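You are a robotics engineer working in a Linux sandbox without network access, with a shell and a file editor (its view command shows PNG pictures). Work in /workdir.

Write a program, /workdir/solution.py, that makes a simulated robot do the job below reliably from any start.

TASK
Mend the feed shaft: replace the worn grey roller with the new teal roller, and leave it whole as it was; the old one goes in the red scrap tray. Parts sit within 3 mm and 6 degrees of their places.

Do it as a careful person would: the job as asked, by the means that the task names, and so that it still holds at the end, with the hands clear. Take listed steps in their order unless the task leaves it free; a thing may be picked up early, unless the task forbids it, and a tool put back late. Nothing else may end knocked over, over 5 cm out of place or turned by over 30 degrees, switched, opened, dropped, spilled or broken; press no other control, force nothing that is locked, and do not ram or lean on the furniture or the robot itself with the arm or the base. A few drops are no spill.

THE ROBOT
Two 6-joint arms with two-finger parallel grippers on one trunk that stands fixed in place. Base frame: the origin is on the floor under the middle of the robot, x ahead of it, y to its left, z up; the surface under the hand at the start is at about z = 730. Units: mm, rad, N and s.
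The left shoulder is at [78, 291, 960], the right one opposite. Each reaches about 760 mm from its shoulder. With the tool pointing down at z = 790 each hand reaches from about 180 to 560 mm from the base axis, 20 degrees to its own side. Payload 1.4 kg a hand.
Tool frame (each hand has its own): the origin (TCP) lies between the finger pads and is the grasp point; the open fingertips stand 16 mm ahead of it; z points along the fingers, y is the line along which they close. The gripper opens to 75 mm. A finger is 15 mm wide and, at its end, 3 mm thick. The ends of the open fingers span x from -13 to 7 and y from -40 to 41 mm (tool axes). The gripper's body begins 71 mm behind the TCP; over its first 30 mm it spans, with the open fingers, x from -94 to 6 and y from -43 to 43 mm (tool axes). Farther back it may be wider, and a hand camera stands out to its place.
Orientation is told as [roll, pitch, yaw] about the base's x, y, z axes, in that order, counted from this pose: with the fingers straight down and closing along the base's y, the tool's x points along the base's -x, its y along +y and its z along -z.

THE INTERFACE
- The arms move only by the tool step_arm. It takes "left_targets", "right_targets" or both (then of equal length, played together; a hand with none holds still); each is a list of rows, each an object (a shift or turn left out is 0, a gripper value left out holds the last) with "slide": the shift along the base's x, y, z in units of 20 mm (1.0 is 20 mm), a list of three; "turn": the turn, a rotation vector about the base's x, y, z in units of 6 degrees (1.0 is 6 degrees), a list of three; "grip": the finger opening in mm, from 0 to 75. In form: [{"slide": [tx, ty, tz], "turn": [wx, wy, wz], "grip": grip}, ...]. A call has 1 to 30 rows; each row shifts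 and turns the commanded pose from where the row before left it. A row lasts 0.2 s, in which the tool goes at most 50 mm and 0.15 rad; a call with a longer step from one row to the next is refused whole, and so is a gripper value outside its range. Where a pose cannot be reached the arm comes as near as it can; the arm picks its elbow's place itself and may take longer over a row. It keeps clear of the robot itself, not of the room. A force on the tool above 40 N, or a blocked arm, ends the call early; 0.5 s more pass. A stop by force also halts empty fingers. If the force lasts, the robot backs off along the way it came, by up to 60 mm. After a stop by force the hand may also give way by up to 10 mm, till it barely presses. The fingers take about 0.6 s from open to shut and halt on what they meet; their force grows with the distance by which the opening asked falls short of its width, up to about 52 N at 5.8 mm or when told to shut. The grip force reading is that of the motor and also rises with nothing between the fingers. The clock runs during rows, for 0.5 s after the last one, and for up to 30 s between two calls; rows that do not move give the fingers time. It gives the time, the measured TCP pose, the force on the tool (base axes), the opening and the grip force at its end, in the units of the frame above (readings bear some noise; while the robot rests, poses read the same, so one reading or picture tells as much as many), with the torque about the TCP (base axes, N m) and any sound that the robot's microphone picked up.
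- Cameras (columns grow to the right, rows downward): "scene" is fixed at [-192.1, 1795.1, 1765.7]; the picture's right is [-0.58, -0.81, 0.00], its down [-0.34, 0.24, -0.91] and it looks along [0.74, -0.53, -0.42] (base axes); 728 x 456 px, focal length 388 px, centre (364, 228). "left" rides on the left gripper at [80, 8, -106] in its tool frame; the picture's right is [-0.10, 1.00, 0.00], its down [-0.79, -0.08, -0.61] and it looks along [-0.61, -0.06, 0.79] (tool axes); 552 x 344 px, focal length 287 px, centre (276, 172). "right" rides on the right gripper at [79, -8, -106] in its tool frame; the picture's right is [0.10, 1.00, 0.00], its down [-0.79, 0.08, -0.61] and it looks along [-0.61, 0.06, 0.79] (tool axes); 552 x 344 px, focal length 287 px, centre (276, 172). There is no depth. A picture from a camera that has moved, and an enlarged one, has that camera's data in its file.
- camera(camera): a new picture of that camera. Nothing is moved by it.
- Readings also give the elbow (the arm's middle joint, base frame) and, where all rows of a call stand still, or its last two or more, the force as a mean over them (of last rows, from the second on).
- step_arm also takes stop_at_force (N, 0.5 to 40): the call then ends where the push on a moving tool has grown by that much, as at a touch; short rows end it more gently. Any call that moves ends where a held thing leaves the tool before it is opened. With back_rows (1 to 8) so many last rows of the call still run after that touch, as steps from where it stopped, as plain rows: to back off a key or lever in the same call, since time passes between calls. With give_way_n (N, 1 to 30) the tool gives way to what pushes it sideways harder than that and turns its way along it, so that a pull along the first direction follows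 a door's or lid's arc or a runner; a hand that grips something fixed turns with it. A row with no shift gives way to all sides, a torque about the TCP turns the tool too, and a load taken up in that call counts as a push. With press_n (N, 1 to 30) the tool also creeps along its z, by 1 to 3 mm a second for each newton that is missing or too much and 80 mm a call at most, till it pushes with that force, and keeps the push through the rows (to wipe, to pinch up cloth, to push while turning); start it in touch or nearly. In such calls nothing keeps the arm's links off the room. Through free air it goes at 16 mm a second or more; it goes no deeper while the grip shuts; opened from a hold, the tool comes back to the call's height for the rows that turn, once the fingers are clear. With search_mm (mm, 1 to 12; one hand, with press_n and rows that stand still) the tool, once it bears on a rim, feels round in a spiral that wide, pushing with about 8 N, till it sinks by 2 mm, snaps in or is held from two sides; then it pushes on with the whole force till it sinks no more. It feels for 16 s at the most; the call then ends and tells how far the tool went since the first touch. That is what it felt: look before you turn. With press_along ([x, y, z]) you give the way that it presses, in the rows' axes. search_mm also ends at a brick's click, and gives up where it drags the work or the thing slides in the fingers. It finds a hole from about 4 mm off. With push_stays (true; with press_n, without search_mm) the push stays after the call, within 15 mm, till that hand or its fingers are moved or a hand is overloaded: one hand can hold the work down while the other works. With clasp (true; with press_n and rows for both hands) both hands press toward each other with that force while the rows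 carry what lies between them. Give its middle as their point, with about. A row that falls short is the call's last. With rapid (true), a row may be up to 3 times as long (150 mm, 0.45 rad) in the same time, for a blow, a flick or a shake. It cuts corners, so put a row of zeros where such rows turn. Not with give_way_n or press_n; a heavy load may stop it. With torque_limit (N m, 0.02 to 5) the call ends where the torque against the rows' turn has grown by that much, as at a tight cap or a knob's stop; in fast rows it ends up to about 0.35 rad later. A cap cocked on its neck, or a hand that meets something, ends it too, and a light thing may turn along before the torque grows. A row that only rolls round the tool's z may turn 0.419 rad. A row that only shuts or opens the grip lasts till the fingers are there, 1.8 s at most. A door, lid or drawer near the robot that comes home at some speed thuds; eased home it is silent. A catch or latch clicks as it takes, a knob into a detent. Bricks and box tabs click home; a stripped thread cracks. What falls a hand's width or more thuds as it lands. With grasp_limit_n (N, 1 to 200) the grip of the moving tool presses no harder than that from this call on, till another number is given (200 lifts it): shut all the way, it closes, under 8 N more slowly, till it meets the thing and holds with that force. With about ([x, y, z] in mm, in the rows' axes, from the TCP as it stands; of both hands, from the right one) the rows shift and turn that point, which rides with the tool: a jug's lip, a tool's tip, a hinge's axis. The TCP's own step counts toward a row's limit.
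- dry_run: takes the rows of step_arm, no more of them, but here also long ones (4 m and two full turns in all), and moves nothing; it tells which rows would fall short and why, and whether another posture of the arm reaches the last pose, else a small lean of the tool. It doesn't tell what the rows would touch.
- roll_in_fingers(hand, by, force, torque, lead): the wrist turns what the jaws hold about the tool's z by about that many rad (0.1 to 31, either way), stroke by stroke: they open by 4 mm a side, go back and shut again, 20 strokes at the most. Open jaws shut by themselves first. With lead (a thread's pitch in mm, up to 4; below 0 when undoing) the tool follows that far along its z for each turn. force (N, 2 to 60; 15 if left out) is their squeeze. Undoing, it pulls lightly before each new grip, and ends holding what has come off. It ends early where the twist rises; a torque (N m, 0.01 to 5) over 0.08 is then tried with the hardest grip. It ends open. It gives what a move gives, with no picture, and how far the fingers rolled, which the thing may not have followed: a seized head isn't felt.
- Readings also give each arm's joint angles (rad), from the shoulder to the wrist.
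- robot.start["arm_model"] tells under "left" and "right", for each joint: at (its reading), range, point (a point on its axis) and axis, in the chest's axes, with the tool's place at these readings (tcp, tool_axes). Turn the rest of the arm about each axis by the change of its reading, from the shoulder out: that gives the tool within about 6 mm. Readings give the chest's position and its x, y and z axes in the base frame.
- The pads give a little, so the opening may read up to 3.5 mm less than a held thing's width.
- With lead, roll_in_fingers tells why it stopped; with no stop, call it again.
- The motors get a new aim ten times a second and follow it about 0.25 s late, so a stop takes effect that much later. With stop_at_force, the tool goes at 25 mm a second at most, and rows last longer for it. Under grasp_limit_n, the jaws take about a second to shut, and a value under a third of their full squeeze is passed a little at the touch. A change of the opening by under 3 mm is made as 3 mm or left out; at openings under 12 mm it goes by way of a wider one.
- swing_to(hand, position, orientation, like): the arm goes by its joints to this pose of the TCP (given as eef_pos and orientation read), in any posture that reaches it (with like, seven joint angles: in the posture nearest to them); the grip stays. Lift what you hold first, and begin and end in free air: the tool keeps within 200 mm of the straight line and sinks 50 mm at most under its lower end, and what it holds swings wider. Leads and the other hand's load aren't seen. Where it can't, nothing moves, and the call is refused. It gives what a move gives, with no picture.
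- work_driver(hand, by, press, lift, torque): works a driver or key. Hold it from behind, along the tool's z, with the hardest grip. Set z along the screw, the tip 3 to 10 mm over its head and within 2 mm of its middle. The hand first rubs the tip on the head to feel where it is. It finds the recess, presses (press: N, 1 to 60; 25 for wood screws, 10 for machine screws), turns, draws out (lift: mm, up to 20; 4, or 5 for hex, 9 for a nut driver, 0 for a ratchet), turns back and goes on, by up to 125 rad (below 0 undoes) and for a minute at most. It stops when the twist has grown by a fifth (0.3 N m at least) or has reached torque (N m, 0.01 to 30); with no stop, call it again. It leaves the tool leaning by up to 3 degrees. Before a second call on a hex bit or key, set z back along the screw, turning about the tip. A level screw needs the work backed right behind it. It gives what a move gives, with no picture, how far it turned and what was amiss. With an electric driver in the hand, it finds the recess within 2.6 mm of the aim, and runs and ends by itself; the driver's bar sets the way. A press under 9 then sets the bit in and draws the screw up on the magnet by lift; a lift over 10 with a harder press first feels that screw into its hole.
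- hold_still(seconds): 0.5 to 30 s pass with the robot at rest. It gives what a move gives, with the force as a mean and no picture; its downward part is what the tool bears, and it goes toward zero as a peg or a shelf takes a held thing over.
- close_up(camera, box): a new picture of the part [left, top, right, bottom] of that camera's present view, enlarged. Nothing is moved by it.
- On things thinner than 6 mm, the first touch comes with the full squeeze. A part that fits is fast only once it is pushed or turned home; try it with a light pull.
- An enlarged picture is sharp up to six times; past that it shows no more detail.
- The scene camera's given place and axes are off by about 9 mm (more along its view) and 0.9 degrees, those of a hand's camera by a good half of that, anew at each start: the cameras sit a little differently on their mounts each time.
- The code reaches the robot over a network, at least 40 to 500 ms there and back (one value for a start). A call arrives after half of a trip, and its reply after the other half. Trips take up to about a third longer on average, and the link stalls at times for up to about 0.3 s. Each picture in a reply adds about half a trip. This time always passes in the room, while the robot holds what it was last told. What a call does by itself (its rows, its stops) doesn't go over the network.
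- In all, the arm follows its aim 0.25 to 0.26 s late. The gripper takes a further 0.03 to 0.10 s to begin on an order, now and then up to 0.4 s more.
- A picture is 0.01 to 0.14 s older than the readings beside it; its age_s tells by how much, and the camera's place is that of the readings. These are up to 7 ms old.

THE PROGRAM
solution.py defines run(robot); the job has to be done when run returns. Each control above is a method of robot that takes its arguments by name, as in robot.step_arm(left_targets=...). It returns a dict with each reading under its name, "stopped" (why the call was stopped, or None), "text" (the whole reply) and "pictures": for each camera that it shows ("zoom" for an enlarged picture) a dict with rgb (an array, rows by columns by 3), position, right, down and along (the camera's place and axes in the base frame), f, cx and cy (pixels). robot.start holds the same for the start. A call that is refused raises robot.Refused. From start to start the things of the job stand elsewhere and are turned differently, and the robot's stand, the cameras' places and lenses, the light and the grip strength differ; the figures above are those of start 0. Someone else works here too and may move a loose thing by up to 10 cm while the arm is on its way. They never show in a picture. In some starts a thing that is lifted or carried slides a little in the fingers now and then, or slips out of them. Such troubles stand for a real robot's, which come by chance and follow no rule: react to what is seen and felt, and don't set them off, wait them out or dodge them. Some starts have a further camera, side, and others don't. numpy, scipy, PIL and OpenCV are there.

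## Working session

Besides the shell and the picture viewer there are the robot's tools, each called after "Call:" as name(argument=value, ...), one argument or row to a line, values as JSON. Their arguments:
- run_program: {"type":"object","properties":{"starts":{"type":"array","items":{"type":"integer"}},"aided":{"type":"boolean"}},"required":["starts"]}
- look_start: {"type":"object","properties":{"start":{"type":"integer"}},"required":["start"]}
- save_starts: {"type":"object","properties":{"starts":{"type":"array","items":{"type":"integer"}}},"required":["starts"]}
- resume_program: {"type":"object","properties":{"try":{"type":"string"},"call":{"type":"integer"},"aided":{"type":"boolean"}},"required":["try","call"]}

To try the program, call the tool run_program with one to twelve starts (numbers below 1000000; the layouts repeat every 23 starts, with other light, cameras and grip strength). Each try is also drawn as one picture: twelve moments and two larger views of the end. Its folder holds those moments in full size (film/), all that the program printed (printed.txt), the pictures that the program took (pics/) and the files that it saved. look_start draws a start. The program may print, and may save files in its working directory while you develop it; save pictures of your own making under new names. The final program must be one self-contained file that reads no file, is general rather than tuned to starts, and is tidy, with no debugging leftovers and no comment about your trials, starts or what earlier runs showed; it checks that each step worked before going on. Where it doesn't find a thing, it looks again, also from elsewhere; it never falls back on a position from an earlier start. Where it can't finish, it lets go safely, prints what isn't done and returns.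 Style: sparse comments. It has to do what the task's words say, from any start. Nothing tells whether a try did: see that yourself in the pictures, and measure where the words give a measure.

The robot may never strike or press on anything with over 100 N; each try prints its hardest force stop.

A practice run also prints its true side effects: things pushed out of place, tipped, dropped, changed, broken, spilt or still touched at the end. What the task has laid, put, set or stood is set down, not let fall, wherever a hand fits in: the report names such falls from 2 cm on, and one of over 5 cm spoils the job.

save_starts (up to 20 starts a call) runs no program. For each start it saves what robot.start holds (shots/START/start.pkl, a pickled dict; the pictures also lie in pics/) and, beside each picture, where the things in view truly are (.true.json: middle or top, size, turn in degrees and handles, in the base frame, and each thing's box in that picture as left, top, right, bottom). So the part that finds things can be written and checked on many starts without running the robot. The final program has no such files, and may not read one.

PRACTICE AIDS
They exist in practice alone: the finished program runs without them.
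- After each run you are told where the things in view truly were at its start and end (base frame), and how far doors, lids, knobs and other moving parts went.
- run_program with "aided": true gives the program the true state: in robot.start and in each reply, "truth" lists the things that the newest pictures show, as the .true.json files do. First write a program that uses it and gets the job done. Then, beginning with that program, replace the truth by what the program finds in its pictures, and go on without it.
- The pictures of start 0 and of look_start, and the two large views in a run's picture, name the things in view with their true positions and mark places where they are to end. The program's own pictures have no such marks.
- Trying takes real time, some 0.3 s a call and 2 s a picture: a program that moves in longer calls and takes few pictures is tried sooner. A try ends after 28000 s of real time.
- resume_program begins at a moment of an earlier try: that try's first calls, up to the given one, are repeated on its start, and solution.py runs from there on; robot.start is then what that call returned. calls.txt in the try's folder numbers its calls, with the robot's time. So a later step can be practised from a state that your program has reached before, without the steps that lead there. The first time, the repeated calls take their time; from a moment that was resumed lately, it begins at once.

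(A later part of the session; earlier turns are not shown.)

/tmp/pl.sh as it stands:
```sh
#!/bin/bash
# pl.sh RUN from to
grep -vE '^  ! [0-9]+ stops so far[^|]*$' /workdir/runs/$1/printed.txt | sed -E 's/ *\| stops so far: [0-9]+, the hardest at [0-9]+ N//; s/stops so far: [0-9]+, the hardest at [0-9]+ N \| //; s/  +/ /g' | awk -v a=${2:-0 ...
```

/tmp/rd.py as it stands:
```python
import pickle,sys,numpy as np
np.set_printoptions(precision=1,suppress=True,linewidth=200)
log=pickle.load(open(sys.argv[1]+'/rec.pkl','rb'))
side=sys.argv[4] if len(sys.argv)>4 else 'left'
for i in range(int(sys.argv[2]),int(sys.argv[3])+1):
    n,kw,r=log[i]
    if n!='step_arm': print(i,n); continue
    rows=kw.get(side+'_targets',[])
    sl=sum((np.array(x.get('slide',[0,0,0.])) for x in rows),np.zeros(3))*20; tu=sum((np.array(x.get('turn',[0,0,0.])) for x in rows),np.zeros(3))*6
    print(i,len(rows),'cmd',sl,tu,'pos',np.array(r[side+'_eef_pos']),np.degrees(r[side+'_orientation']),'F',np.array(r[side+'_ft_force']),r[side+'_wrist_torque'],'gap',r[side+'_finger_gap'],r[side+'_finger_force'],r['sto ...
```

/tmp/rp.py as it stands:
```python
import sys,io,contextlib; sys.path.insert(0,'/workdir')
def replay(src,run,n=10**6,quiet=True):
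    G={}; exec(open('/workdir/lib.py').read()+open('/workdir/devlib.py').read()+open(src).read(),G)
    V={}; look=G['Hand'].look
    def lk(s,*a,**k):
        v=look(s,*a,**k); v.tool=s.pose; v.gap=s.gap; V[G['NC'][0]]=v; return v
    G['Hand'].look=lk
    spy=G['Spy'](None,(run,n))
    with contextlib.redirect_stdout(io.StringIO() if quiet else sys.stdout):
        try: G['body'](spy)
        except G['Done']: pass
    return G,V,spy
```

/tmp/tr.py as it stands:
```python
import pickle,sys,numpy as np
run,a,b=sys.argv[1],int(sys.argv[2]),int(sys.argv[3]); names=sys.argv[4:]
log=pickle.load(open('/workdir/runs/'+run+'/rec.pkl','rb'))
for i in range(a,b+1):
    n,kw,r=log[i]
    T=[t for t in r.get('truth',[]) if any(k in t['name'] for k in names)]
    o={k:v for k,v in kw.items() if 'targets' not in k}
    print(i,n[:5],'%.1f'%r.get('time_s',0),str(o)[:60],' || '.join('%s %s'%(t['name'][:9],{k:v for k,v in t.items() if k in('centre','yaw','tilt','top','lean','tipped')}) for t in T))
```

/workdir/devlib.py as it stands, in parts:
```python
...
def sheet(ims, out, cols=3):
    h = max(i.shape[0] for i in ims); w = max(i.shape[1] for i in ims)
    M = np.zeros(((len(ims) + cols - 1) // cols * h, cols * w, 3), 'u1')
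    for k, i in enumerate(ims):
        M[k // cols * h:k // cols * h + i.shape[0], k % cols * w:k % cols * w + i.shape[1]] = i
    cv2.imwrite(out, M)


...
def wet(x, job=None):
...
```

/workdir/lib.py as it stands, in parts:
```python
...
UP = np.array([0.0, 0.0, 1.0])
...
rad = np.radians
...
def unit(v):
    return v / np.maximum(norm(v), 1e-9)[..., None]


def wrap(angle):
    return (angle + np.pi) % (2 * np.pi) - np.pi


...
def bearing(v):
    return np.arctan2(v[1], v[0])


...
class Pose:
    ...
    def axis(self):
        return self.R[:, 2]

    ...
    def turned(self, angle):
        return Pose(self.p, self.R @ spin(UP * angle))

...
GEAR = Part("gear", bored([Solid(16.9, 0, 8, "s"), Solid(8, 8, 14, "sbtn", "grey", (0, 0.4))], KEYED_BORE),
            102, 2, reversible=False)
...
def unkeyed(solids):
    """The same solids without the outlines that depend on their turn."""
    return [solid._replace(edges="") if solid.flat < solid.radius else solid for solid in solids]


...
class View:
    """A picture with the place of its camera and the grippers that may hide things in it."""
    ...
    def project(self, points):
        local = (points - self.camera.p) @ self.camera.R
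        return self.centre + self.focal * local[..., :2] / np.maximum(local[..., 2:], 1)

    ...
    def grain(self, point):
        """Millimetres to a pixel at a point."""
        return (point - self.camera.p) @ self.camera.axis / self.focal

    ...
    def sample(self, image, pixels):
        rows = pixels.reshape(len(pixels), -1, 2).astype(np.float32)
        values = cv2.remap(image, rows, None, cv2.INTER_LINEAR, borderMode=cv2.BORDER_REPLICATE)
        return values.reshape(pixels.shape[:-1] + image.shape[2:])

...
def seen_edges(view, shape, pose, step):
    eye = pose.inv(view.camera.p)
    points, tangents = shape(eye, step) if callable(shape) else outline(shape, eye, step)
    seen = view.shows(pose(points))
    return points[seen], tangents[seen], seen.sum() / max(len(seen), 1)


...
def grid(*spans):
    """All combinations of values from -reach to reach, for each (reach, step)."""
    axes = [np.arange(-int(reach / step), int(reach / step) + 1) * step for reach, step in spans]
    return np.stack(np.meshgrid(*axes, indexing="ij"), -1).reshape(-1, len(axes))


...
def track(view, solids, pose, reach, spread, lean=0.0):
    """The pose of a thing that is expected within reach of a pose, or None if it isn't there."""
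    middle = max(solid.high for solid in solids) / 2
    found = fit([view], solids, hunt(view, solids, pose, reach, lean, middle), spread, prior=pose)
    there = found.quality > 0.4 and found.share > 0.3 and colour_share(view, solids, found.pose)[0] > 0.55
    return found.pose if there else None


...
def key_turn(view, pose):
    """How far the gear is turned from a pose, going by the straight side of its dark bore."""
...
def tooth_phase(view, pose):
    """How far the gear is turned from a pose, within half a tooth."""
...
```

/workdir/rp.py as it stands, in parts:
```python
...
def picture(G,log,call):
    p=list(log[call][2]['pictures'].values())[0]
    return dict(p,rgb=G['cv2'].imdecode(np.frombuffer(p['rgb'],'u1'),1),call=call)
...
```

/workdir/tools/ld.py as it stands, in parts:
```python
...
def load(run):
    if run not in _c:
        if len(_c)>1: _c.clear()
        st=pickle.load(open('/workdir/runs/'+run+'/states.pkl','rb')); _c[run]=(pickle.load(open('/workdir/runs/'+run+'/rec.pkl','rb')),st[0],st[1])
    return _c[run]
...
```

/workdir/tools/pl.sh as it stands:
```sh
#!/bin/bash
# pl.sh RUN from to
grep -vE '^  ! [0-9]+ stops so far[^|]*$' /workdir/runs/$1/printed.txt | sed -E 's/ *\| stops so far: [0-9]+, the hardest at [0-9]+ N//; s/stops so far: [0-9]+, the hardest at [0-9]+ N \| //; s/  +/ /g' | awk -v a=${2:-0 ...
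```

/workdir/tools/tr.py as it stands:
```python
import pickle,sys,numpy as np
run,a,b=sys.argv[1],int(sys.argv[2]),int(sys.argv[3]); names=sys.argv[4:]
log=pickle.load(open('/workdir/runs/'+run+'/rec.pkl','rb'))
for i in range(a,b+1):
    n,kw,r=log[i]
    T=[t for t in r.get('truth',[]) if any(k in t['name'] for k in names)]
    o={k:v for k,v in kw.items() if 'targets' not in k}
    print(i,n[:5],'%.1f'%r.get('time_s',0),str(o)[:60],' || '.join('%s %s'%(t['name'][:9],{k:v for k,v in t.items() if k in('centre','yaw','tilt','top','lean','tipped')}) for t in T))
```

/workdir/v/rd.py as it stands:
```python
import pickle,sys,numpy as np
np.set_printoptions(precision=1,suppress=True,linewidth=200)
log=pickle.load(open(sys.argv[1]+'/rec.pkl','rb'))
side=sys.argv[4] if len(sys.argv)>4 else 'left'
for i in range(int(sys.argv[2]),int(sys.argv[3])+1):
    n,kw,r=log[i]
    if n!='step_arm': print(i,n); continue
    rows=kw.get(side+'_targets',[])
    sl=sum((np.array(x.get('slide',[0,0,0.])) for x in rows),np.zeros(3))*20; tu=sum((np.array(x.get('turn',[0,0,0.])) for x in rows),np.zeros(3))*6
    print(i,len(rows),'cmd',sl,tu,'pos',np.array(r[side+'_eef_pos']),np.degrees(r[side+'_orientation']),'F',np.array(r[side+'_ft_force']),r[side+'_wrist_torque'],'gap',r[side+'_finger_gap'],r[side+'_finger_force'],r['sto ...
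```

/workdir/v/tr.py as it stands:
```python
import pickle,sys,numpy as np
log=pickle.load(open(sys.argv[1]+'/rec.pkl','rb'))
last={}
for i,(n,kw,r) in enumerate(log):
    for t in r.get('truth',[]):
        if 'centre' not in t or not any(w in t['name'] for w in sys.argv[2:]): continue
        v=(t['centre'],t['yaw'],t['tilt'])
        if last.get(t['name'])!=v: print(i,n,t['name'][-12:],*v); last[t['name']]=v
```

View /workdir/v/a.png

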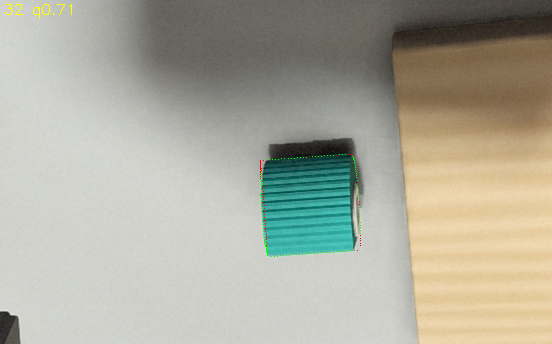

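```bash
cd /workdir && cat > /tmp/leantest.py <<'E'
import sys; sys.path.insert(0,'/tmp')
from ld import *
import glob,os,collections
runs=[p.split('/')[-2] for p in sorted(glob.glob('/workdir/runs/0[45]*/states.pkl'))]
for run in runs:
    if int(run[:3])<43 or not os.path.exists('/workdir/runs/'+run+'/rec.pkl'): continue
    log,states,fits=load(run)
    by=collections.defaultdict(list)
    for n,vs,shape,pose,q,share in fits:
        if len(vs)==2 and wet(shape)[0].colour=='teal': by[n].append((vs,wet(shape),wet(pose),q))
    for n,fs in by.items():
        T=[t for t in log[n][2].get('truth',[]) if t['name']=='new teal roller']
        if not T or T[0]['tilt'] in (0,180): continue
        out={}
        for k,(vs,shape,pose,q) in enumerate(fs):
            views=[View(rp.picture(G,log,c),wet(cam),list(b)) for c,cam,b in vs]
            count=sum(len(seen_edges(v,shape,pose,3*v.grain(pose.p))[0]) for v in views)
            z=abs(pose.axis[2]); cls='lean' if .19<z<.98 else 'level'
            cls+='R' if k<8 else 'S'
            doubt=.25 if k<8 else .33 if cls=='leanS' else .45
            s=count*(q-doubt)
            if cls not in out or s>out[cls][0]: out[cls]=(round(s),round(q,2),count,round(np.degrees(np.arccos(z))))
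        print(run,n,'true',T[0]['tilt'],{k:tuple(map(float,v)) for k,v in sorted(out.items())})
E
python3 /tmp/leantest.py
```

```text
043_start28 40 true 30 {'leanS': (69.0, 0.42, 738.0, 30.0), 'levelR': (1.0, 0.25, 523.0, 90.0), 'levelS': (-118.0, 0.26, 625.0, 89.0)}
043_start28 168 true 30 {'leanS': (184.0, 0.63, 613.0, 29.0), 'levelR': (61.0, 0.32, 821.0, 90.0), 'levelS': (-105.0, 0.28, 631.0, 11.0)}
043_start35 40 true 42 {'leanS': (40.0, 0.41, 505.0, 49.0), 'levelR': (26.0, 0.3, 537.0, 90.0), 'levelS': (-50.0, 0.34, 465.0, 87.0)}
043_start35 58 true 42 {'leanS': (100.0, 0.5, 593.0, 44.0), 'levelR': (38.0, 0.31, 625.0, 90.0), 'levelS': (-62.0, 0.34, 547.0, 88.0)}
045_start51 40 true 30 {'leanS': (58.0, 0.43, 598.0, 41.0), 'levelR': (31.0, 0.3, 599.0, 90.0), 'levelS': (-80.0, 0.29, 511.0, 89.0)}
045_start51 44 true 30 {'leanS': (153.0, 0.58, 601.0, 31.0), 'levelR': (54.0, 0.35, 541.0, 90.0), 'levelS': (-38.0, 0.38, 514.0, 89.0)}
050_start51 40 true 30 {'leanS': (66.0, 0.44, 601.0, 23.0), 'levelR': (47.0, 0.33, 593.0, 90.0), 'levelS': (-50.0, 0.35, 507.0, 89.0)}
050_start51 44 true 30 {'leanS': (162.0, 0.59, 620.0, 30.0), 'levelR': (4.0, 0.26, 542.0, 90.0), 'levelS': (-87.0, 0.3, 591.0, 88.0)}
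051_start58 40 true 42 {'leanS': (44.0, 0.42, 492.0, 50.0), 'levelR': (34.0, 0.31, 550.0, 90.0), 'levelS': (-42.0, 0.36, 469.0, 88.0)}
051_start58 58 true 42 {'leanS': (92.0, 0.48, 606.0, 42.0), 'levelR': (53.0, 0.35, 542.0, 90.0), 'levelS': (-99.0, 0.26, 527.0, 90.0)}
051_start74 40 true 30 {'leanS': (141.0, 0.57, 594.0, 29.0), 'levelR': (32.0, 0.31, 531.0, 90.0), 'levelS': (-44.0, 0.37, 557.0, 87.0)}
051_start74 44 true 30 {'leanS': (201.0, 0.65, 621.0, 30.0), 'levelR': (15.0, 0.27, 636.0, 0.0), 'levelS': (-118.0, 0.25, 593.0, 90.0)}
054_start114 32 true 90 {'leanS': (31.0, 0.4, 467.0, 52.0), 'levelR': (74.0, 0.36, 708.0, 90.0), 'levelS': (-12.0, 0.43, 584.0, 88.0)}
054_start137 34 true 90 {'leanS': (19.0, 0.37, 466.0, 53.0), 'levelR': (86.0, 0.39, 606.0, 90.0), 'levelS': (30.0, 0.5, 574.0, 90.0)}
054_start22 32 true 90 {'leanS': (36.0, 0.41, 465.0, 53.0), 'levelR': (82.0, 0.37, 707.0, 90.0), 'levelS': (3.0, 0.46, 573.0, 88.0)}
054_start45 32 true 90 {'leanS': (32.0, 0.4, 466.0, 50.0), 'levelR': (83.0, 0.39, 599.0, 90.0), 'levelS': (18.0, 0.48, 573.0, 90.0)}
054_start68 32 true 90 {'leanS': (52.0, 0.44, 464.0, 52.0), 'levelR': (71.0, 0.38, 557.0, 90.0), 'levelS': (67.0, 0.58, 530.0, 89.0)}
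054_start91 34 true 90 {'leanS': (19.0, 0.37, 465.0, 52.0), 'levelR': (95.0, 0.42, 545.0, 90.0), 'levelS': (13.0, 0.47, 599.0, 90.0)}
055_start104 40 true 42 {'leanS': (85.0, 0.5, 491.0, 49.0), 'levelR': (18.0, 0.28, 543.0, 90.0), 'levelS': (-87.0, 0.31, 636.0, 80.0)}
055_start114 32 true 90 {'leanS': (53.0, 0.45, 463.0, 54.0), 'levelR': (48.0, 0.32, 708.0, 90.0), 'levelS': (3.0, 0.45, 596.0, 88.0)}
055_start114 178 true 90 {'leanS': (-25.0, 0.3, 753.0, 70.0), 'levelR': (65.0, 0.35, 629.0, 90.0), 'levelS': (21.0, 0.48, 810.0, 90.0)}
055_start137 34 true 90 {'leanS': (23.0, 0.38, 472.0, 50.0), 'levelR': (72.0, 0.38, 547.0, 90.0), 'levelS': (19.0, 0.48, 574.0, 90.0)}
055_start137 61 true 90 {'leanS': (24.0, 0.36, 907.0, 70.0), 'levelR': (-48.0, 0.17, 625.0, 90.0), 'levelS': (-48.0, 0.4, 905.0, 90.0)}
055_start137 79 true 90 {'leanS': (22.0, 0.36, 720.0, 73.0), 'levelR': (106.0, 0.39, 745.0, 90.0), 'levelS': (2.0, 0.45, 715.0, 90.0)}
055_start137 98 true 90 {'leanS': (23.0, 0.36, 751.0, 51.0), 'levelR': (201.0, 0.52, 744.0, 90.0), 'levelS': (95.0, 0.56, 856.0, 89.0)}
055_start160 32 true 90 {'leanS': (28.0, 0.37, 639.0, 49.0), 'levelR': (101.0, 0.36, 884.0, 90.0), 'levelS': (48.0, 0.52, 694.0, 88.0)}
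055_start160 59 true 90 {'leanS': (8.0, 0.34, 630.0, 30.0), 'levelR': (45.0, 0.31, 742.0, 90.0), 'levelS': (-7.0, 0.44, 948.0, 87.0)}
055_start183 34 true 90 {'leanS': (15.0, 0.36, 468.0, 50.0), 'levelR': (65.0, 0.34, 707.0, 90.0), 'levelS': (14.0, 0.47, 760.0, 84.0)}
055_start183 57 true 90 {'leanS': (1.0, 0.33, 662.0, 22.0), 'levelR': (43.0, 0.32, 622.0, 90.0), 'levelS': (41.0, 0.49, 957.0, 89.0)}
055_start22 32 true 90 {'leanS': (25.0, 0.38, 469.0, 50.0), 'levelR': (101.0, 0.38, 758.0, 90.0), 'levelS': (-6.0, 0.44, 745.0, 84.0)}
055_start22 59 true 90 {'leanS': (-1.0, 0.33, 683.0, 22.0), 'levelR': (47.0, 0.33, 623.0, 90.0), 'levelS': (103.0, 0.61, 648.0, 89.0)}
055_start45 32 true 90 {'leanS': (26.0, 0.37, 689.0, 30.0), 'levelR': (71.0, 0.35, 717.0, 90.0), 'levelS': (4.0, 0.46, 552.0, 88.0)}
055_start45 55 true 90 {'leanS': (30.0, 0.38, 629.0, 78.0), 'levelR': (227.0, 0.55, 750.0, 90.0), 'levelS': (164.0, 0.64, 860.0, 87.0)}
055_start68 32 true 90 {'leanS': (40.0, 0.39, 669.0, 29.0), 'levelR': (74.0, 0.36, 686.0, 90.0), 'levelS': (-10.0, 0.43, 579.0, 89.0)}
055_start68 56 true 32 {'leanS': (331.0, 0.63, 1086.0, 31.0), 'levelR': (124.0, 0.38, 951.0, 90.0), 'levelS': (-1.0, 0.45, 1080.0, 90.0)}
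055_start68 60 true 32 {'leanS': (104.0, 0.49, 665.0, 32.0), 'levelR': (78.0, 0.35, 774.0, 90.0)}
055_start91 34 true 90 {'leanS': (12.0, 0.35, 683.0, 30.0), 'levelR': (82.0, 0.36, 755.0, 90.0), 'levelS': (26.0, 0.5, 482.0, 88.0)}
055_start91 61 true 90 {'leanS': (6.0, 0.34, 849.0, 79.0), 'levelR': (64.0, 0.32, 857.0, 90.0), 'levelS': (-15.0, 0.43, 926.0, 89.0)}
055_start91 65 true 90 {'levelR': (218.0, 0.55, 735.0, 90.0), 'levelS': (71.0, 0.55, 735.0, 88.0)}
055_start97 42 true 30 {'leanS': (151.0, 0.57, 639.0, 29.0), 'levelR': (16.0, 0.28, 545.0, 90.0)}
056_start160 32 true 90 {'leanS': (22.0, 0.36, 634.0, 51.0), 'levelR': (78.0, 0.39, 571.0, 90.0), 'levelS': (28.0, 0.5, 578.0, 90.0)}
056_start160 51 true 90 {'leanS': (12.0, 0.35, 696.0, 79.0), 'levelR': (-9.0, 0.24, 769.0, 90.0), 'levelS': (74.0, 0.53, 926.0, 89.0)}
056_start160 55 true 90 {'leanS': (1.0, 0.33, 548.0, 79.0), 'levelR': (212.0, 0.5, 856.0, 90.0), 'levelS': (187.0, 0.66, 889.0, 87.0)}
056_start206 34 true 90 {'leanS': (37.0, 0.41, 474.0, 50.0), 'levelR': (81.0, 0.37, 691.0, 90.0), 'levelS': (13.0, 0.47, 575.0, 90.0)}
056_start206 55 true 90 {'leanS': (36.0, 0.38, 694.0, 79.0), 'levelR': (23.0, 0.28, 703.0, 90.0), 'levelS': (114.0, 0.57, 922.0, 89.0)}
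056_start206 59 true 90 {'leanS': (12.0, 0.35, 548.0, 79.0), 'levelR': (241.0, 0.53, 856.0, 90.0), 'levelS': (169.0, 0.64, 886.0, 88.0)}
056_start45 32 true 90 {'leanS': (45.0, 0.43, 462.0, 54.0), 'levelR': (90.0, 0.38, 705.0, 90.0), 'levelS': (17.0, 0.48, 592.0, 88.0)}
056_start45 160 true 90 {'levelR': (138.0, 0.49, 567.0, 90.0), 'levelS': (58.0, 0.55, 574.0, 89.0)}
056_start45 193 true 90 {'leanS': (-33.0, 0.3, 1000.0, 78.0), 'levelR': (73.0, 0.32, 995.0, 90.0), 'levelS': (42.0, 0.49, 1036.0, 87.0)}
056_start45 197 true 90 {'leanS': (42.0, 0.41, 561.0, 70.0), 'levelR': (160.0, 0.5, 643.0, 90.0), 'levelS': (163.0, 0.69, 672.0, 87.0)}
056_start45 219 true 90 {'leanS': (21.0, 0.38, 438.0, 71.0), 'levelR': (167.0, 0.51, 633.0, 90.0), 'levelS': (148.0, 0.64, 784.0, 87.0)}
056_start68 32 true 90 {'leanS': (33.0, 0.4, 468.0, 53.0), 'levelR': (79.0, 0.34, 860.0, 90.0), 'levelS': (10.0, 0.46, 738.0, 82.0)}
056_start68 55 true 90 {'leanS': (-13.0, 0.31, 820.0, 60.0), 'levelR': (8.0, 0.27, 459.0, 90.0), 'levelS': (44.0, 0.5, 906.0, 89.0)}
056_start68 59 true 90 {'leanS': (28.0, 0.37, 633.0, 61.0), 'levelR': (152.0, 0.46, 710.0, 90.0), 'levelS': (9.0, 0.46, 857.0, 89.0)}
```

```bash
cd /workdir && sed -e "s/if not T or T\[0\]\['tilt'\] in (0,180): continue/if not T or T[0]['tilt'] not in (0,180): continue/; s/cls='lean' if .19<z<.98 else 'level'/cls='lean' if .19<z<.98 else 'lie' if z<.2 else 'stand'/; s/.33 if cls=='leanS'/.33 if cls in ('leanS','lieS')/" -e "s/^        print(run,n.*/        best=max(v[0] for k,v in out.items() if k[:5]=='stand'); other=max([v[0] for k,v in out.items() if k[:5]!='stand']+[-99]); print(best-other,run,n,{k:tuple(map(float,v)) for k,v in sorted(out.items())})/" /tmp/leantest.py > /tmp/leantest2.py; python3 /tmp/leantest2.py | sort -n > /tmp/o.txt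; wc -l /tmp/o.txt; head -8 /tmp/o.txt | cut -c1-260
```

```text
62 /tmp/o.txt
82 051_start65 40 {'leanS': (11.0, 0.35, 664.0, 18.0), 'lieS': (95.0, 0.43, 975.0, 89.0), 'standR': (177.0, 0.51, 672.0, 0.0), 'standS': (-8.0, 0.44, 675.0, 6.0)}
113 045_start52 40 {'leanS': (-29.0, 0.28, 652.0, 62.0), 'lieS': (39.0, 0.37, 957.0, 89.0), 'standR': (152.0, 0.48, 658.0, 0.0), 'standS': (-2.0, 0.45, 670.0, 6.0)}
118 051_start63 40 {'leanS': (-34.0, 0.28, 746.0, 19.0), 'lieS': (102.0, 0.47, 732.0, 89.0), 'standR': (220.0, 0.55, 733.0, 0.0), 'standS': (109.0, 0.6, 734.0, 1.0)}
120 056_start88 40 {'leanS': (-1.0, 0.33, 663.0, 19.0), 'lieS': (146.0, 0.48, 975.0, 88.0), 'standR': (266.0, 0.65, 670.0, 0.0), 'standS': (7.0, 0.46, 664.0, 4.0)}
125 056_start82 36 {'leanS': (-49.0, 0.26, 677.0, 20.0), 'lieS': (49.0, 0.38, 974.0, 90.0), 'standR': (174.0, 0.51, 676.0, 0.0), 'standS': (34.0, 0.5, 677.0, 1.0)}
131 043_start36 38 {'leanS': (-17.0, 0.3, 671.0, 22.0), 'lieS': (59.0, 0.39, 976.0, 90.0), 'standR': (190.0, 0.53, 684.0, 0.0), 'standS': (81.0, 0.57, 674.0, 2.0)}
134 050_start31 40 {'leanS': (-45.0, 0.26, 675.0, 21.0), 'lieS': (24.0, 0.36, 922.0, 90.0), 'standR': (158.0, 0.5, 643.0, 0.0), 'standS': (39.0, 0.51, 641.0, 4.0)}
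139 045_start31 40 {'leanS': (9.0, 0.34, 677.0, 20.0), 'lieS': (-86.0, 0.19, 633.0, 80.0), 'standR': (148.0, 0.48, 642.0, 0.0), 'standS': (17.0, 0.48, 641.0, 4.0)}
```

```bash
cd /workdir && /tmp/pl.sh 056_start68 310 440 | grep -v "see_load\|threaded" | cut -c1-140 | head -90
```

```text
[310] sight_stand q [0.83] F [-2. -3. -2.] gap 74.9
[310] flat_turn 0.1
[310] R trued ([9, 0, 10, 14, 82], 12.0)
[310] pick L gear G(yaw 15 pitch 30)
[314] sight True <[338.3 74.4 730.4] tilt [0. 0.] yaw -52> q [0.79] F [-1. -1. 1.] gap 55.1
[318] close_on q [] F [-2. 1. 4.] gap 32.1
[320] put_on L
[324] sight_stand q [0.85] F [ 0. -1. 2.] gap 74.9
[324] watch True q [0.85] F [ 0. -1. 2.] gap 74.9
[329] gauge <[ -1.4 0.5 134.7] tilt [ 0.1 -0.6] yaw 0> q [0.94 0.84 0.94] F [-1. -1. 2.] gap 32.1
[333] gauge <[ -0. 0.7 128.8] tilt [ 0.2 -0.2] yaw 0> q [0.93 0.85 0.76] F [0. 0. 1.] gap 32.1
[334] feel_down <[ 0.1 0.5 121.6] tilt [-0.1 -0.1] yaw 0> q [] F [-0. 0. 7.] gap 32.1
[335] feel_down <[ 0.3 0.1 121.2] tilt [-0.2 -0.1] yaw -0> q [] F [-0. 2. 10.] gap 32.1
 ! 336 the left tool went since the first touch: [0.1, 0.1, -0.1] 
[336] feel_down <[ 1.3 -1.1 121. ] tilt [-0.5 -0. ] yaw 0> q [] F [-1. 2. 8.] gap 32.1
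[341] gauge <[ -2.2 -0.1 130.6] tilt [0.4 0. ] yaw -0> q [0.92 0.85 0.88] F [ 2. -2. 0.] gap 32.1
[345] gauge <[ -1.2 0.8 128.7] tilt [ 0.3 -0.1] yaw -1> q [0.94 0.86 0.94] F [ 0. -0. 2.] gap 32.1
[346] feel_down <[ -0.6 0.9 120.8] tilt [ 0. -0.1] yaw -1> q [] F [ 1. -0. 9.] gap 32.1
[347] feel_down <[ -0.3 0.5 120.6] tilt [ 0. -0.1] yaw -1> q [] F [-5. 3. 8.] gap 32.1
 ! 348 the left tool went since the first touch: [0.1, 0.0, 0.0] 
[348] feel_down <[ -0.2 0.4 120.8] tilt [-0.3 0.1] yaw 0> q [] F [-2. 2. 9.] gap 32.1
[353] gauge <[ -1.3 -0.4 130.9] tilt [ 0.4 -0.1] yaw -0> q [0.95 0.84 0.92] F [ 2. -2. 0.] gap 32.1
[357] gauge <[ -0.8 -0.1 128.4] tilt [0.5 0. ] yaw -0> q [0.92 0.85 0.86] F [-1. -0. 1.] gap 32.1
[358] feel_down <[ -0. 0.1 120.9] tilt [ 0.1 -0. ] yaw -0> q [] F [0. 2. 8.] gap 32.1
[359] feel_down <[ 0.1 0.1 120.7] tilt [ 0. -0.1] yaw -0> q [] F [-1. 1. 11.] gap 32.1
 ! 360 the left tool went since the first touch: [0.1, 0.1, 0.0] 
[360] feel_down <[ 1.2 -0.8 120.9] tilt [-0.4 0.4] yaw 0> q [] F [-3. 4. 8.] gap 32.1
[365] gauge <[ -2.9 1.4 130.9] tilt [0.7 0.4] yaw 10> q [0.95 0.8 0.87] F [ 2. -2. 0.] gap 32.1
[369] gauge <[ -0.6 0.4 129.4] tilt [ 0.2 -0.1] yaw 11> q [0.95 0.8 0.84] F [0. 0. 0.] gap 32.1
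[370] feel_down <[ -0.4 0.6 121.2] tilt [ 0.1 -0.1] yaw 11> q [] F [-1. 1. 8.] gap 32.1
[371] feel_down <[ -0.5 0.9 120.8] tilt [ 0.1 -0.2] yaw 11> q [] F [-4. 3. 9.] gap 32.1
 ! 372 the left tool went since the first touch: [0.2, 0.1, -0.1] 
[372] feel_down <[ -1.3 2.4 120.7] tilt [-0.9 0.1] yaw 10> q [] F [-5. 4. 9.] gap 32.1
[377] gauge <[ -3.3 0.9 131.3] tilt [ 0.3 -1.3] yaw -10> q [0.91 0.85 0.88] F [-2. 1. 0.] gap 32.1
[381] gauge <[ -2.8 0.4 126.5] tilt [ 0.6 -0.6] yaw -10> q [0.93 0.85 0.88] F [-0. -0. 2.] gap 32.1
[385] gauge <[ 0.2 -0.3 127.9] tilt [0. 0.] yaw -11> q [0.93 0.86 0.96] F [-0. -1. 1.] gap 32.1
[386] feel_down <[ 0.6 -0.9 121.1] tilt [-0.4 0.1] yaw -11> q [] F [-2. 1. 6.] gap 32.1
[387] feel_down <[ 0.6 -1.1 120.7] tilt [-0.6 0.2] yaw -11> q [] F [-3. 3. 10.] gap 32.1
 ! 388 the left tool went since the first touch: [-0.1, 0.1, -0.1] 
[388] feel_down <[ 1.7 -2.1 120.8] tilt [-1.1 -0. ] yaw -11> q [] F [ 1. 2. 10.] gap 31.9
[393] gauge <[ -4.1 -0.9 129.9] tilt [0.8 2.3] yaw 21> q [0.92 0.81 0.83] F [ 1. -1. -0.] gap 31.9
[397] gauge <[ 0.1 -0.6 129.8] tilt [0.5 1.1] yaw 22> q [0.94 0.81 0.9 ] F [ 1. -0. 2.] gap 31.9
[398] feel_down <[ 0.1 0.2 121.4] tilt [0.3 0.8] yaw 22> q [] F [-1. 2. 6.] gap 31.9
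[399] feel_down <[ -0.2 0.3 120.7] tilt [0.4 0.7] yaw 22> q [] F [-3. 3. 9.] gap 31.9
 ! 400 the left tool went since the first touch: [0.1, 0.0, -0.1] 
[400] feel_down <[ 0.3 0.1 120.7] tilt [0.2 0.8] yaw 23> q [] F [-3. 4. 8.] gap 31.9
[405] gauge <[ -1.9 0.3 131.2] tilt [-0.6 -2.6] yaw -22> q [0.93 0.81 0.82] F [-2. 0. 1.] gap 31.9
[409] gauge <[ -0.9 0.9 127.5] tilt [ 0.3 -1.6] yaw -22> q [0.94 0.82 0.86] F [-0. 0. 1.] gap 31.9
[410] feel_down <[ 0.9 -0.5 121. ] tilt [-0.2 -1.2] yaw -23> q [] F [-1. 2. 7.] gap 31.9
[411] feel_down <[ 1.1 -0.7 120.8] tilt [-0.6 -1. ] yaw -23> q [] F [-2. 2. 8.] gap 31.9
 ! 412 the left tool went since the first touch: [0.1, 0.0, 0.0] 
[412] feel_down <[ 1.8 -1.8 120.9] tilt [-0.7 -0.9] yaw -23> q [] F [-4. 3. 6.] gap 31.9
Setback: the gear doesn't go onto the shaft
[412] recover
[421] find_stand <[414.2 18.6 731.5] tilt [-0. 0.] yaw -77> [279.09 167.05 734. ] 3 q [0.9 0.92]
[421] set_down L <[330.2 60.6 730. ] tilt [0. 0.] yaw -57>
 ! 425 stopped in row 8 ( []
[425] touch_down 0.1 q [] F [ 1. -1. -1.] gap 31.9
[427] find gear
[432] inspect True <[330.5 61.4 728.9] tilt [ 0. -0.] yaw 2> q [0.38 0.41 0.69]
[432] true_up
[435] sight_stand q [0.84] F [-3. -1. -1.] gap 74.9
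[435] flat_turn -0.1
[437] sight_stand q [0.83] F [3. 2. 0.] gap 74.9
[437] flat_turn -0.4
[437] R trued ([9, 0, 10, 14, 80], 12.0)
[437] pick R gear G(yaw 60 pitch 45)
[440] sight True <[333.9 63. 730. ] tilt [-0. -0.] yaw 3> q [0.83] F [-0. 1. 3.] gap 53.8
```

```bash
cd /workdir && python3 /tmp/tr.py 056_start68 60 320 gear | cut -c1-30,31-200 | awk '{print $1,$2,$(NF-7),$(NF-6),$(NF-5),$(NF-4),$(NF-3),$(NF-2),$(NF-1),$NF}' | uniq -f2 | tail -12; grep -n " ! " runs/056_start68/printed.txt | grep -v "stopped in row\|went since" | cut -c1-250
```

```text
60 step_ {'centre': [409.0, 12.0, 839.0], 'yaw': 12.0, 'tilt': 0}
125 step_ {'centre': [409.0, 12.0, 854.0], 'yaw': 14.0, 'tilt': 11}
126 step_ {'centre': [409.0, 12.0, 855.0], 'yaw': 14.0, 'tilt': 11}
127 step_ {'centre': [404.0, 16.0, 881.0], 'yaw': 14.0, 'tilt': 10}
128 step_ {'centre': [403.0, 15.0, 905.0], 'yaw': 14.0, 'tilt': 10}
129 step_ {'centre': [336.0, 70.0, 784.0], 'yaw': 37.0, 'tilt': 10}
131 step_ {'centre': [338.0, 69.0, 764.0], 'yaw': 37.0, 'tilt': 10}
132 step_ {'centre': [338.0, 69.0, 747.0], 'yaw': 37.0, 'tilt': 10}
133 step_ {'centre': [335.0, 70.0, 737.0], 'yaw': 94.0, 'tilt': 0}
318 step_ {'centre': [335.0, 71.0, 737.0], 'yaw': 95.0, 'tilt': 0}
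319 step_ {'centre': [336.0, 71.0, 776.0], 'yaw': 95.0, 'tilt': 0}
33:  ! 107 heard: pop 
258:  ! 524 heard: snap 
```

```bash
cd /workdir && /tmp/pl.sh 056_start68 118 137; python3 /tmp/rd.py 056_start68 118 135 2>/dev/null | cut -c1-200; grep -n "40 N\|40.0 N\|force" runs/056_start68/calls.txt | grep -v "stop_at_force" | head -5 | cut -c1-200; python3 rp.py runs/056_start68 121:0 128:b 130:b 135:0 c2; python3 - <<'E'
import pickle
log=pickle.load(open('/workdir/runs/056_start68/rec.pkl','rb'))
for i,(n,k,r) in enumerate(log):
    if r.get('stopped') and 'asked' not in r['stopped']: print(i,r['stopped'])
    if 'hardest at 40' in r['text']: print(i,r['text'][-400:]); break
E
```

```text
[119] sight True <[428.3 113.8 731.6] tilt [-0. 0.] yaw -57> q [1.] F [ 1. 0. -2.] gap 35.9
[119] take_off gear
[119] reach_for gear
[122] sight_stand q [0.86 0.86 0.86] F [0. 0. 1.] gap 54.0
 ! 125 stopped in row 1 (left hand): the force on the tool passed its limit at 40 N (the readings are from after the stop) 
[125] close_on q [] F [ 2. -1. 5.] gap 32.9
[128] set_down L <[342.6 71.3 730. ] tilt [-0. 0.] yaw -54>
[130] see_load <[-0.3 -0.1 22.9] tilt [29.2 7.8] z-0.85 yaw 15> q [0.53 0.38 0.4 ] F [ 1. -0. 2.] gap 32.9
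 ! 132 stopped in row 10 []
[132] touch_down -5.3 q [] F [-0. 0. 2.] gap 32.9
[135] sight True <[338.5 72.4 730.3] tilt [0. 0.] yaw -52> q [0.77] F [ 1. -0. -3.] gap 52.8
[135] take_off feed
[135] reach_for feed
125 stopped in row 1 (left hand): the force on the tool passed its limit at 40 N (the readings are from after the stop); the commanded pose is now the measured one
125 ]
left joints allow a turn about the tool's z of: [1.571, -2.618]
chest position: [-0.0, -0.0, 960.1]
chest axes: [[1.0, 0.0, 0.0001], [0.0, 1.0, 0.0], [-0.0001, 0.0, 1.0]]
head pan, tilt: [0.182, 1.087]
stops so far: 1, the hardest at 40 N
stopped in row 1 (left hand): the force on the tool passed its limit at 40 N (the readings are from after the stop); the commanded pose is now the measured oneTraceback (most recent call last):
  File "/workdir/rp.py", line 13, in <module>
    fs=[max(fs,key=lambda f:f[4])] if k=='b' else [fs[int(x)] for x in k.split(',')] if k else fs
                                                   ~~^^^^^^^^
IndexError: list index out of range
```

```bash
cd /workdir && python3 /tmp/tr.py 056_start68 121 128 gear stand | cut -c1-260; python3 - <<'E'
import pickle,numpy as np
log=pickle.load(open('/workdir/runs/056_start68/rec.pkl','rb'))
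for i in range(121,129):
    n,k,r=log[i]; print(i,n,r.get('left_eef_pos'),r.get('left_ft_force'),r.get('left_finger_gap'),r.get('left_finger_force'))
E
python3 rp.py runs/056_start68 122:0 130:0 135:0 c3 x0.8
```

```text
121 step_ 229.6 {} feed shaf {'centre': [409.0, 12.0, 792.0], 'yaw': 12.0, 'tilt': 0} || drive gea {'centre': [409.0, 12.0, 839.0], 'yaw': 12.0, 'tilt': 0}
122 close 0.0 {'camera': 'left', 'box': [74, 2, 465, 246]} feed shaf {'centre': [409.0, 12.0, 792.0], 'yaw': 12.0, 'tilt': 0} || drive gea {'centre': [409.0, 12.0, 839.0], 'yaw': 12.0, 'tilt': 0}
123 step_ 231.0 {} feed shaf {'centre': [409.0, 12.0, 792.0], 'yaw': 12.0, 'tilt': 0} || drive gea {'centre': [409.0, 12.0, 839.0], 'yaw': 12.0, 'tilt': 0}
124 step_ 232.4 {} feed shaf {'centre': [409.0, 12.0, 792.0], 'yaw': 12.0, 'tilt': 0} || drive gea {'centre': [409.0, 12.0, 839.0], 'yaw': 12.0, 'tilt': 0}
125 step_ 233.4 {'grasp_limit_n': 200} feed shaf {'centre': [410.0, 12.0, 792.0], 'yaw': 12.0, 'tilt': 0} || drive gea {'centre': [409.0, 12.0, 854.0], 'yaw': 14.0, 'tilt': 11}
126 step_ 234.4 {} feed shaf {'centre': [410.0, 12.0, 792.0], 'yaw': 12.0, 'tilt': 0} || drive gea {'centre': [409.0, 12.0, 855.0], 'yaw': 14.0, 'tilt': 11}
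127 step_ 236.3 {'stop_at_force': 6} feed shaf {'centre': [410.0, 12.0, 792.0], 'yaw': 12.0, 'tilt': 0} || drive gea {'centre': [404.0, 16.0, 881.0], 'yaw': 14.0, 'tilt': 10}
128 step_ 237.7 {} feed shaf {'centre': [410.0, 12.0, 792.0], 'yaw': 12.0, 'tilt': 0} || drive gea {'centre': [403.0, 15.0, 905.0], 'yaw': 14.0, 'tilt': 10}
121 step_arm [385.4, 61.0, 851.9] [0.1, 0.0, 1.2] 54.0 0.1
122 close_up None None None None
123 step_arm [401.7, 25.2, 850.7] [-2.0, 2.5, 0.8] 54.0 0.1
124 step_arm [407.4, 13.8, 850.5] [-3.1, 2.0, 0.4] 54.0 0.0
125 step_arm [410.9, 9.8, 854.6] [1.5, -0.7, 5.0] 32.9 56.8
126 step_arm [411.1, 9.7, 856.4] [0.3, -0.3, -2.0] 32.9 56.9
127 step_arm [405.3, 12.4, 882.9] [1.4, 0.5, -0.6] 32.9 57.7
128 step_arm [405.5, 12.0, 906.7] [-1.9, 2.1, -1.6] 32.9 57.2
122 [412.6  15.3 730.1] tilt [-0.2  0.4] yaw -78 q 0.94 share 1.00
130 [338.2  73.4 764.6] tilt [ 1.2 -0.4] yaw -54 q 0.25 share 1.00
135 [338.5  72.4 730.3] tilt [0. 0.] yaw -54 q 0.77 share 1.00
```

View /workdir/v/a.png

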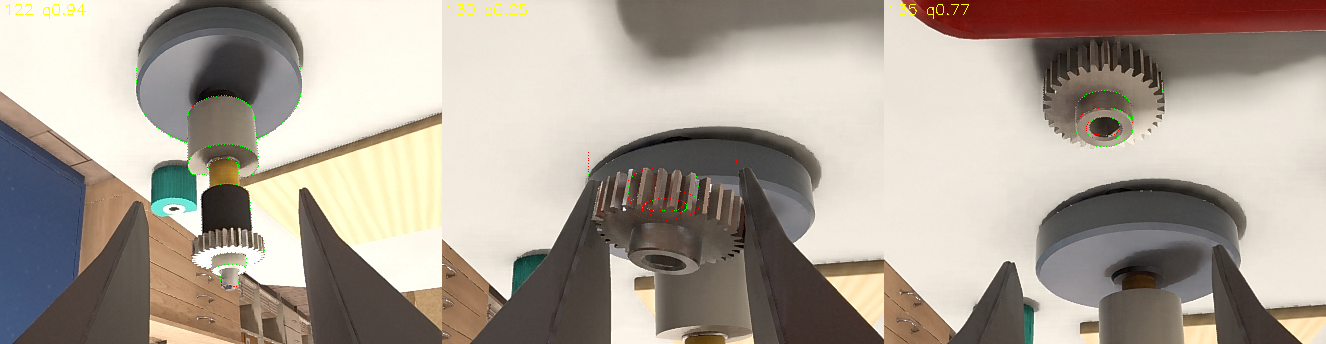

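```bash
cd /workdir && cat > /tmp/keydata.py <<'E'
import sys; sys.path.insert(0,'/tmp')
from ld import *
import glob,os
data=[]
runs=[p.split('/')[-2] for p in sorted(glob.glob('/workdir/runs/0[45]*/states.pkl'))]
for run in runs:
    if int(run[:3]) not in (43,45,50,51,55,56) or not os.path.exists('/workdir/runs/'+run+'/rec.pkl'): continue
    log,states,fits=load(run); seen=set()
    for n,vs,shape,pose,q,share in fits[::-1]:
        shape=wet(shape); P=wet(pose)
        if len(vs)==1 and shape[0].radius==16.9 and P.p[2]<745 and q>.5 and vs[0][0] and vs[0][0] not in seen and P.axis[2]>.99:
            call,cam,b=vs[0]; seen.add(call)
            T=[t for t in log[call][2].get('truth',[]) if t['name']=='drive gear']
            if T and T[0]['tilt']==0 and log[call][0]=='close_up':
                data.append(dict(run=run,call=call,pic=log[call][2]['pictures']['zoom'],cam=cam,blocks=b,pose=pose,q=q,true=T[0]['yaw']-90))
print(len(data)); pickle.dump(data,open('/tmp/gearviews.pkl','wb'))
E
python3 /tmp/keydata.py; cat > /tmp/keytest.py <<'E'
import sys; sys.path.insert(0,'/tmp')
from ld import *
D=pickle.load(open('/tmp/gearviews.pkl','rb'))
def mk(d):
    p=d['pic']; return View(dict(p,rgb=cv2.imdecode(np.frombuffer(p['rgb'],'u1'),1)),wet(d['cam']),list(d['blocks']))
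E
python3 - <<'E'
exec(open('/tmp/keytest.py').read())
E=[];ims=[]
for d in D:
    v=mk(d); P=wet(d['pose']); f=track(v,unkeyed(GEAR.solids),P,5,(3,1,.001,.001)) or P
    k=np.degrees(wrap(f.yaw+key_turn(v,f)-rad(d['true'])))
    g=f.turned(rad(d['true'])-f.yaw); ph=np.degrees(tooth_phase(v,g))
    E.append((k-ph,ph,v.grain(P.p),np.degrees(np.arcsin(unit(v.camera.p-P.p)[2])),np.degrees(wrap(bearing(v.camera.p-P.p)-rad(d['true'])))))
    cells=(grid((9,.1),(9,.1),(0,1))+13.5*UP).reshape(181,181,3)
    im=np.uint8(255*(v.sample(np.float32(v.rgb),v.project(g(cells)))[...,::-1]/255)**.6).copy()
    cv2.putText(im,'%.0f'%(k-ph),(3,14),0,.5,(0,255,255)); ims.append(im)
E=np.array(E); print(np.percentile(abs(E[:,0]),[10,25,50,75,90,95,100]).round(1), np.percentile(E[:,2],[0,50,100]), np.percentile(E[:,3],[0,50,100]))
print(E[E[:,2]<.2].round(2))
sheet(ims[::3][:48],'/workdir/v/a.png',8)
E
```

```text
143
[  0.1   0.3   1.1   2.4   4.2  25.1 179.8] [0.18 0.29 0.33] [30.09 42.19 64.39]
[[  0.5   -0.35   0.19  52.73  53.44]
 [  0.79  -0.76   0.19  53.01 -64.01]
 [ -0.26   0.9    0.18  54.57 -79.01]
 [  0.98   0.15   0.19  55.28 168.99]]
```

View /workdir/v/a.png

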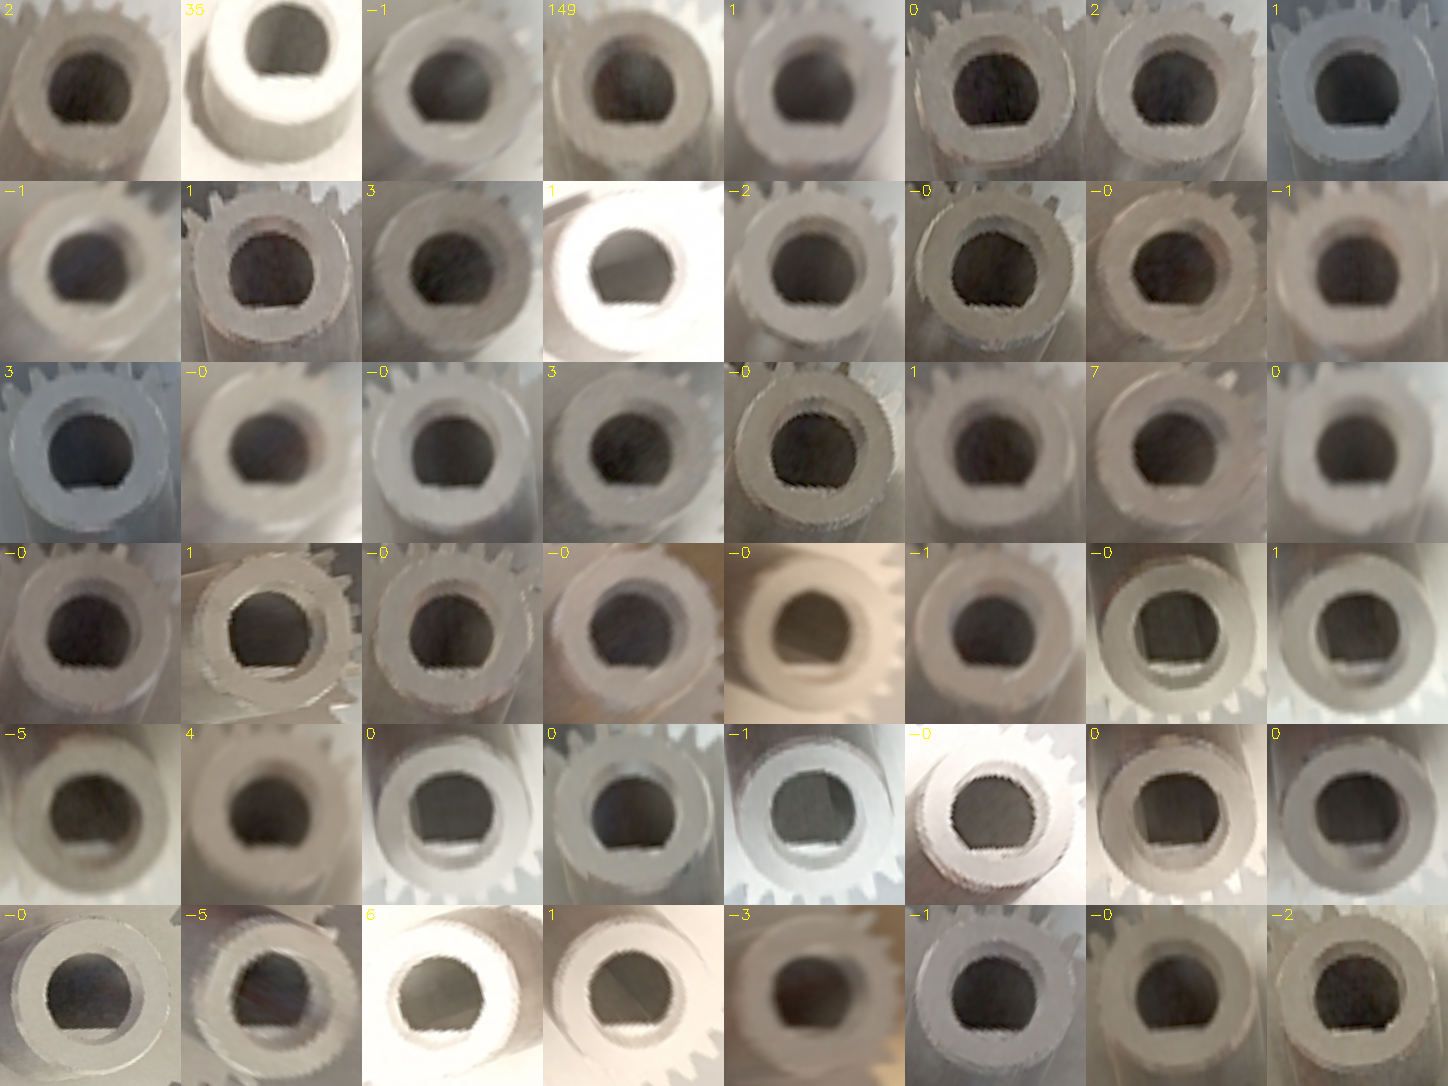

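```bash
cd /workdir; wc -l src/*.py; cat build.sh; ls runs | tail -5
```

```text
   178 src/a_base.py
   235 src/b_shapes.py
   440 src/c_sight.py
   231 src/d_hand.py
   276 src/e_cell.py
   246 src/f_plan.py
   445 src/g_job.py
  2051 total
#!/bin/bash
# usage: build.sh [extra files appended]
cd /workdir
python3 - "$@" <<'PY'
import sys,glob
parts=[open(f).read().strip('\n') for f in sorted(glob.glob('src/*.py'))]
open('lib.py','w').write('\n\n\n'.join(parts)+'\n')
open('solution.py','w').write('\n\n\n'.join(parts+[open(f).read().strip('\n') for f in sys.argv[1:]])+'\n')
PY
python3 -c "import solution"
056_start88
056_start89
056_start92
056_start94
056_start95
```

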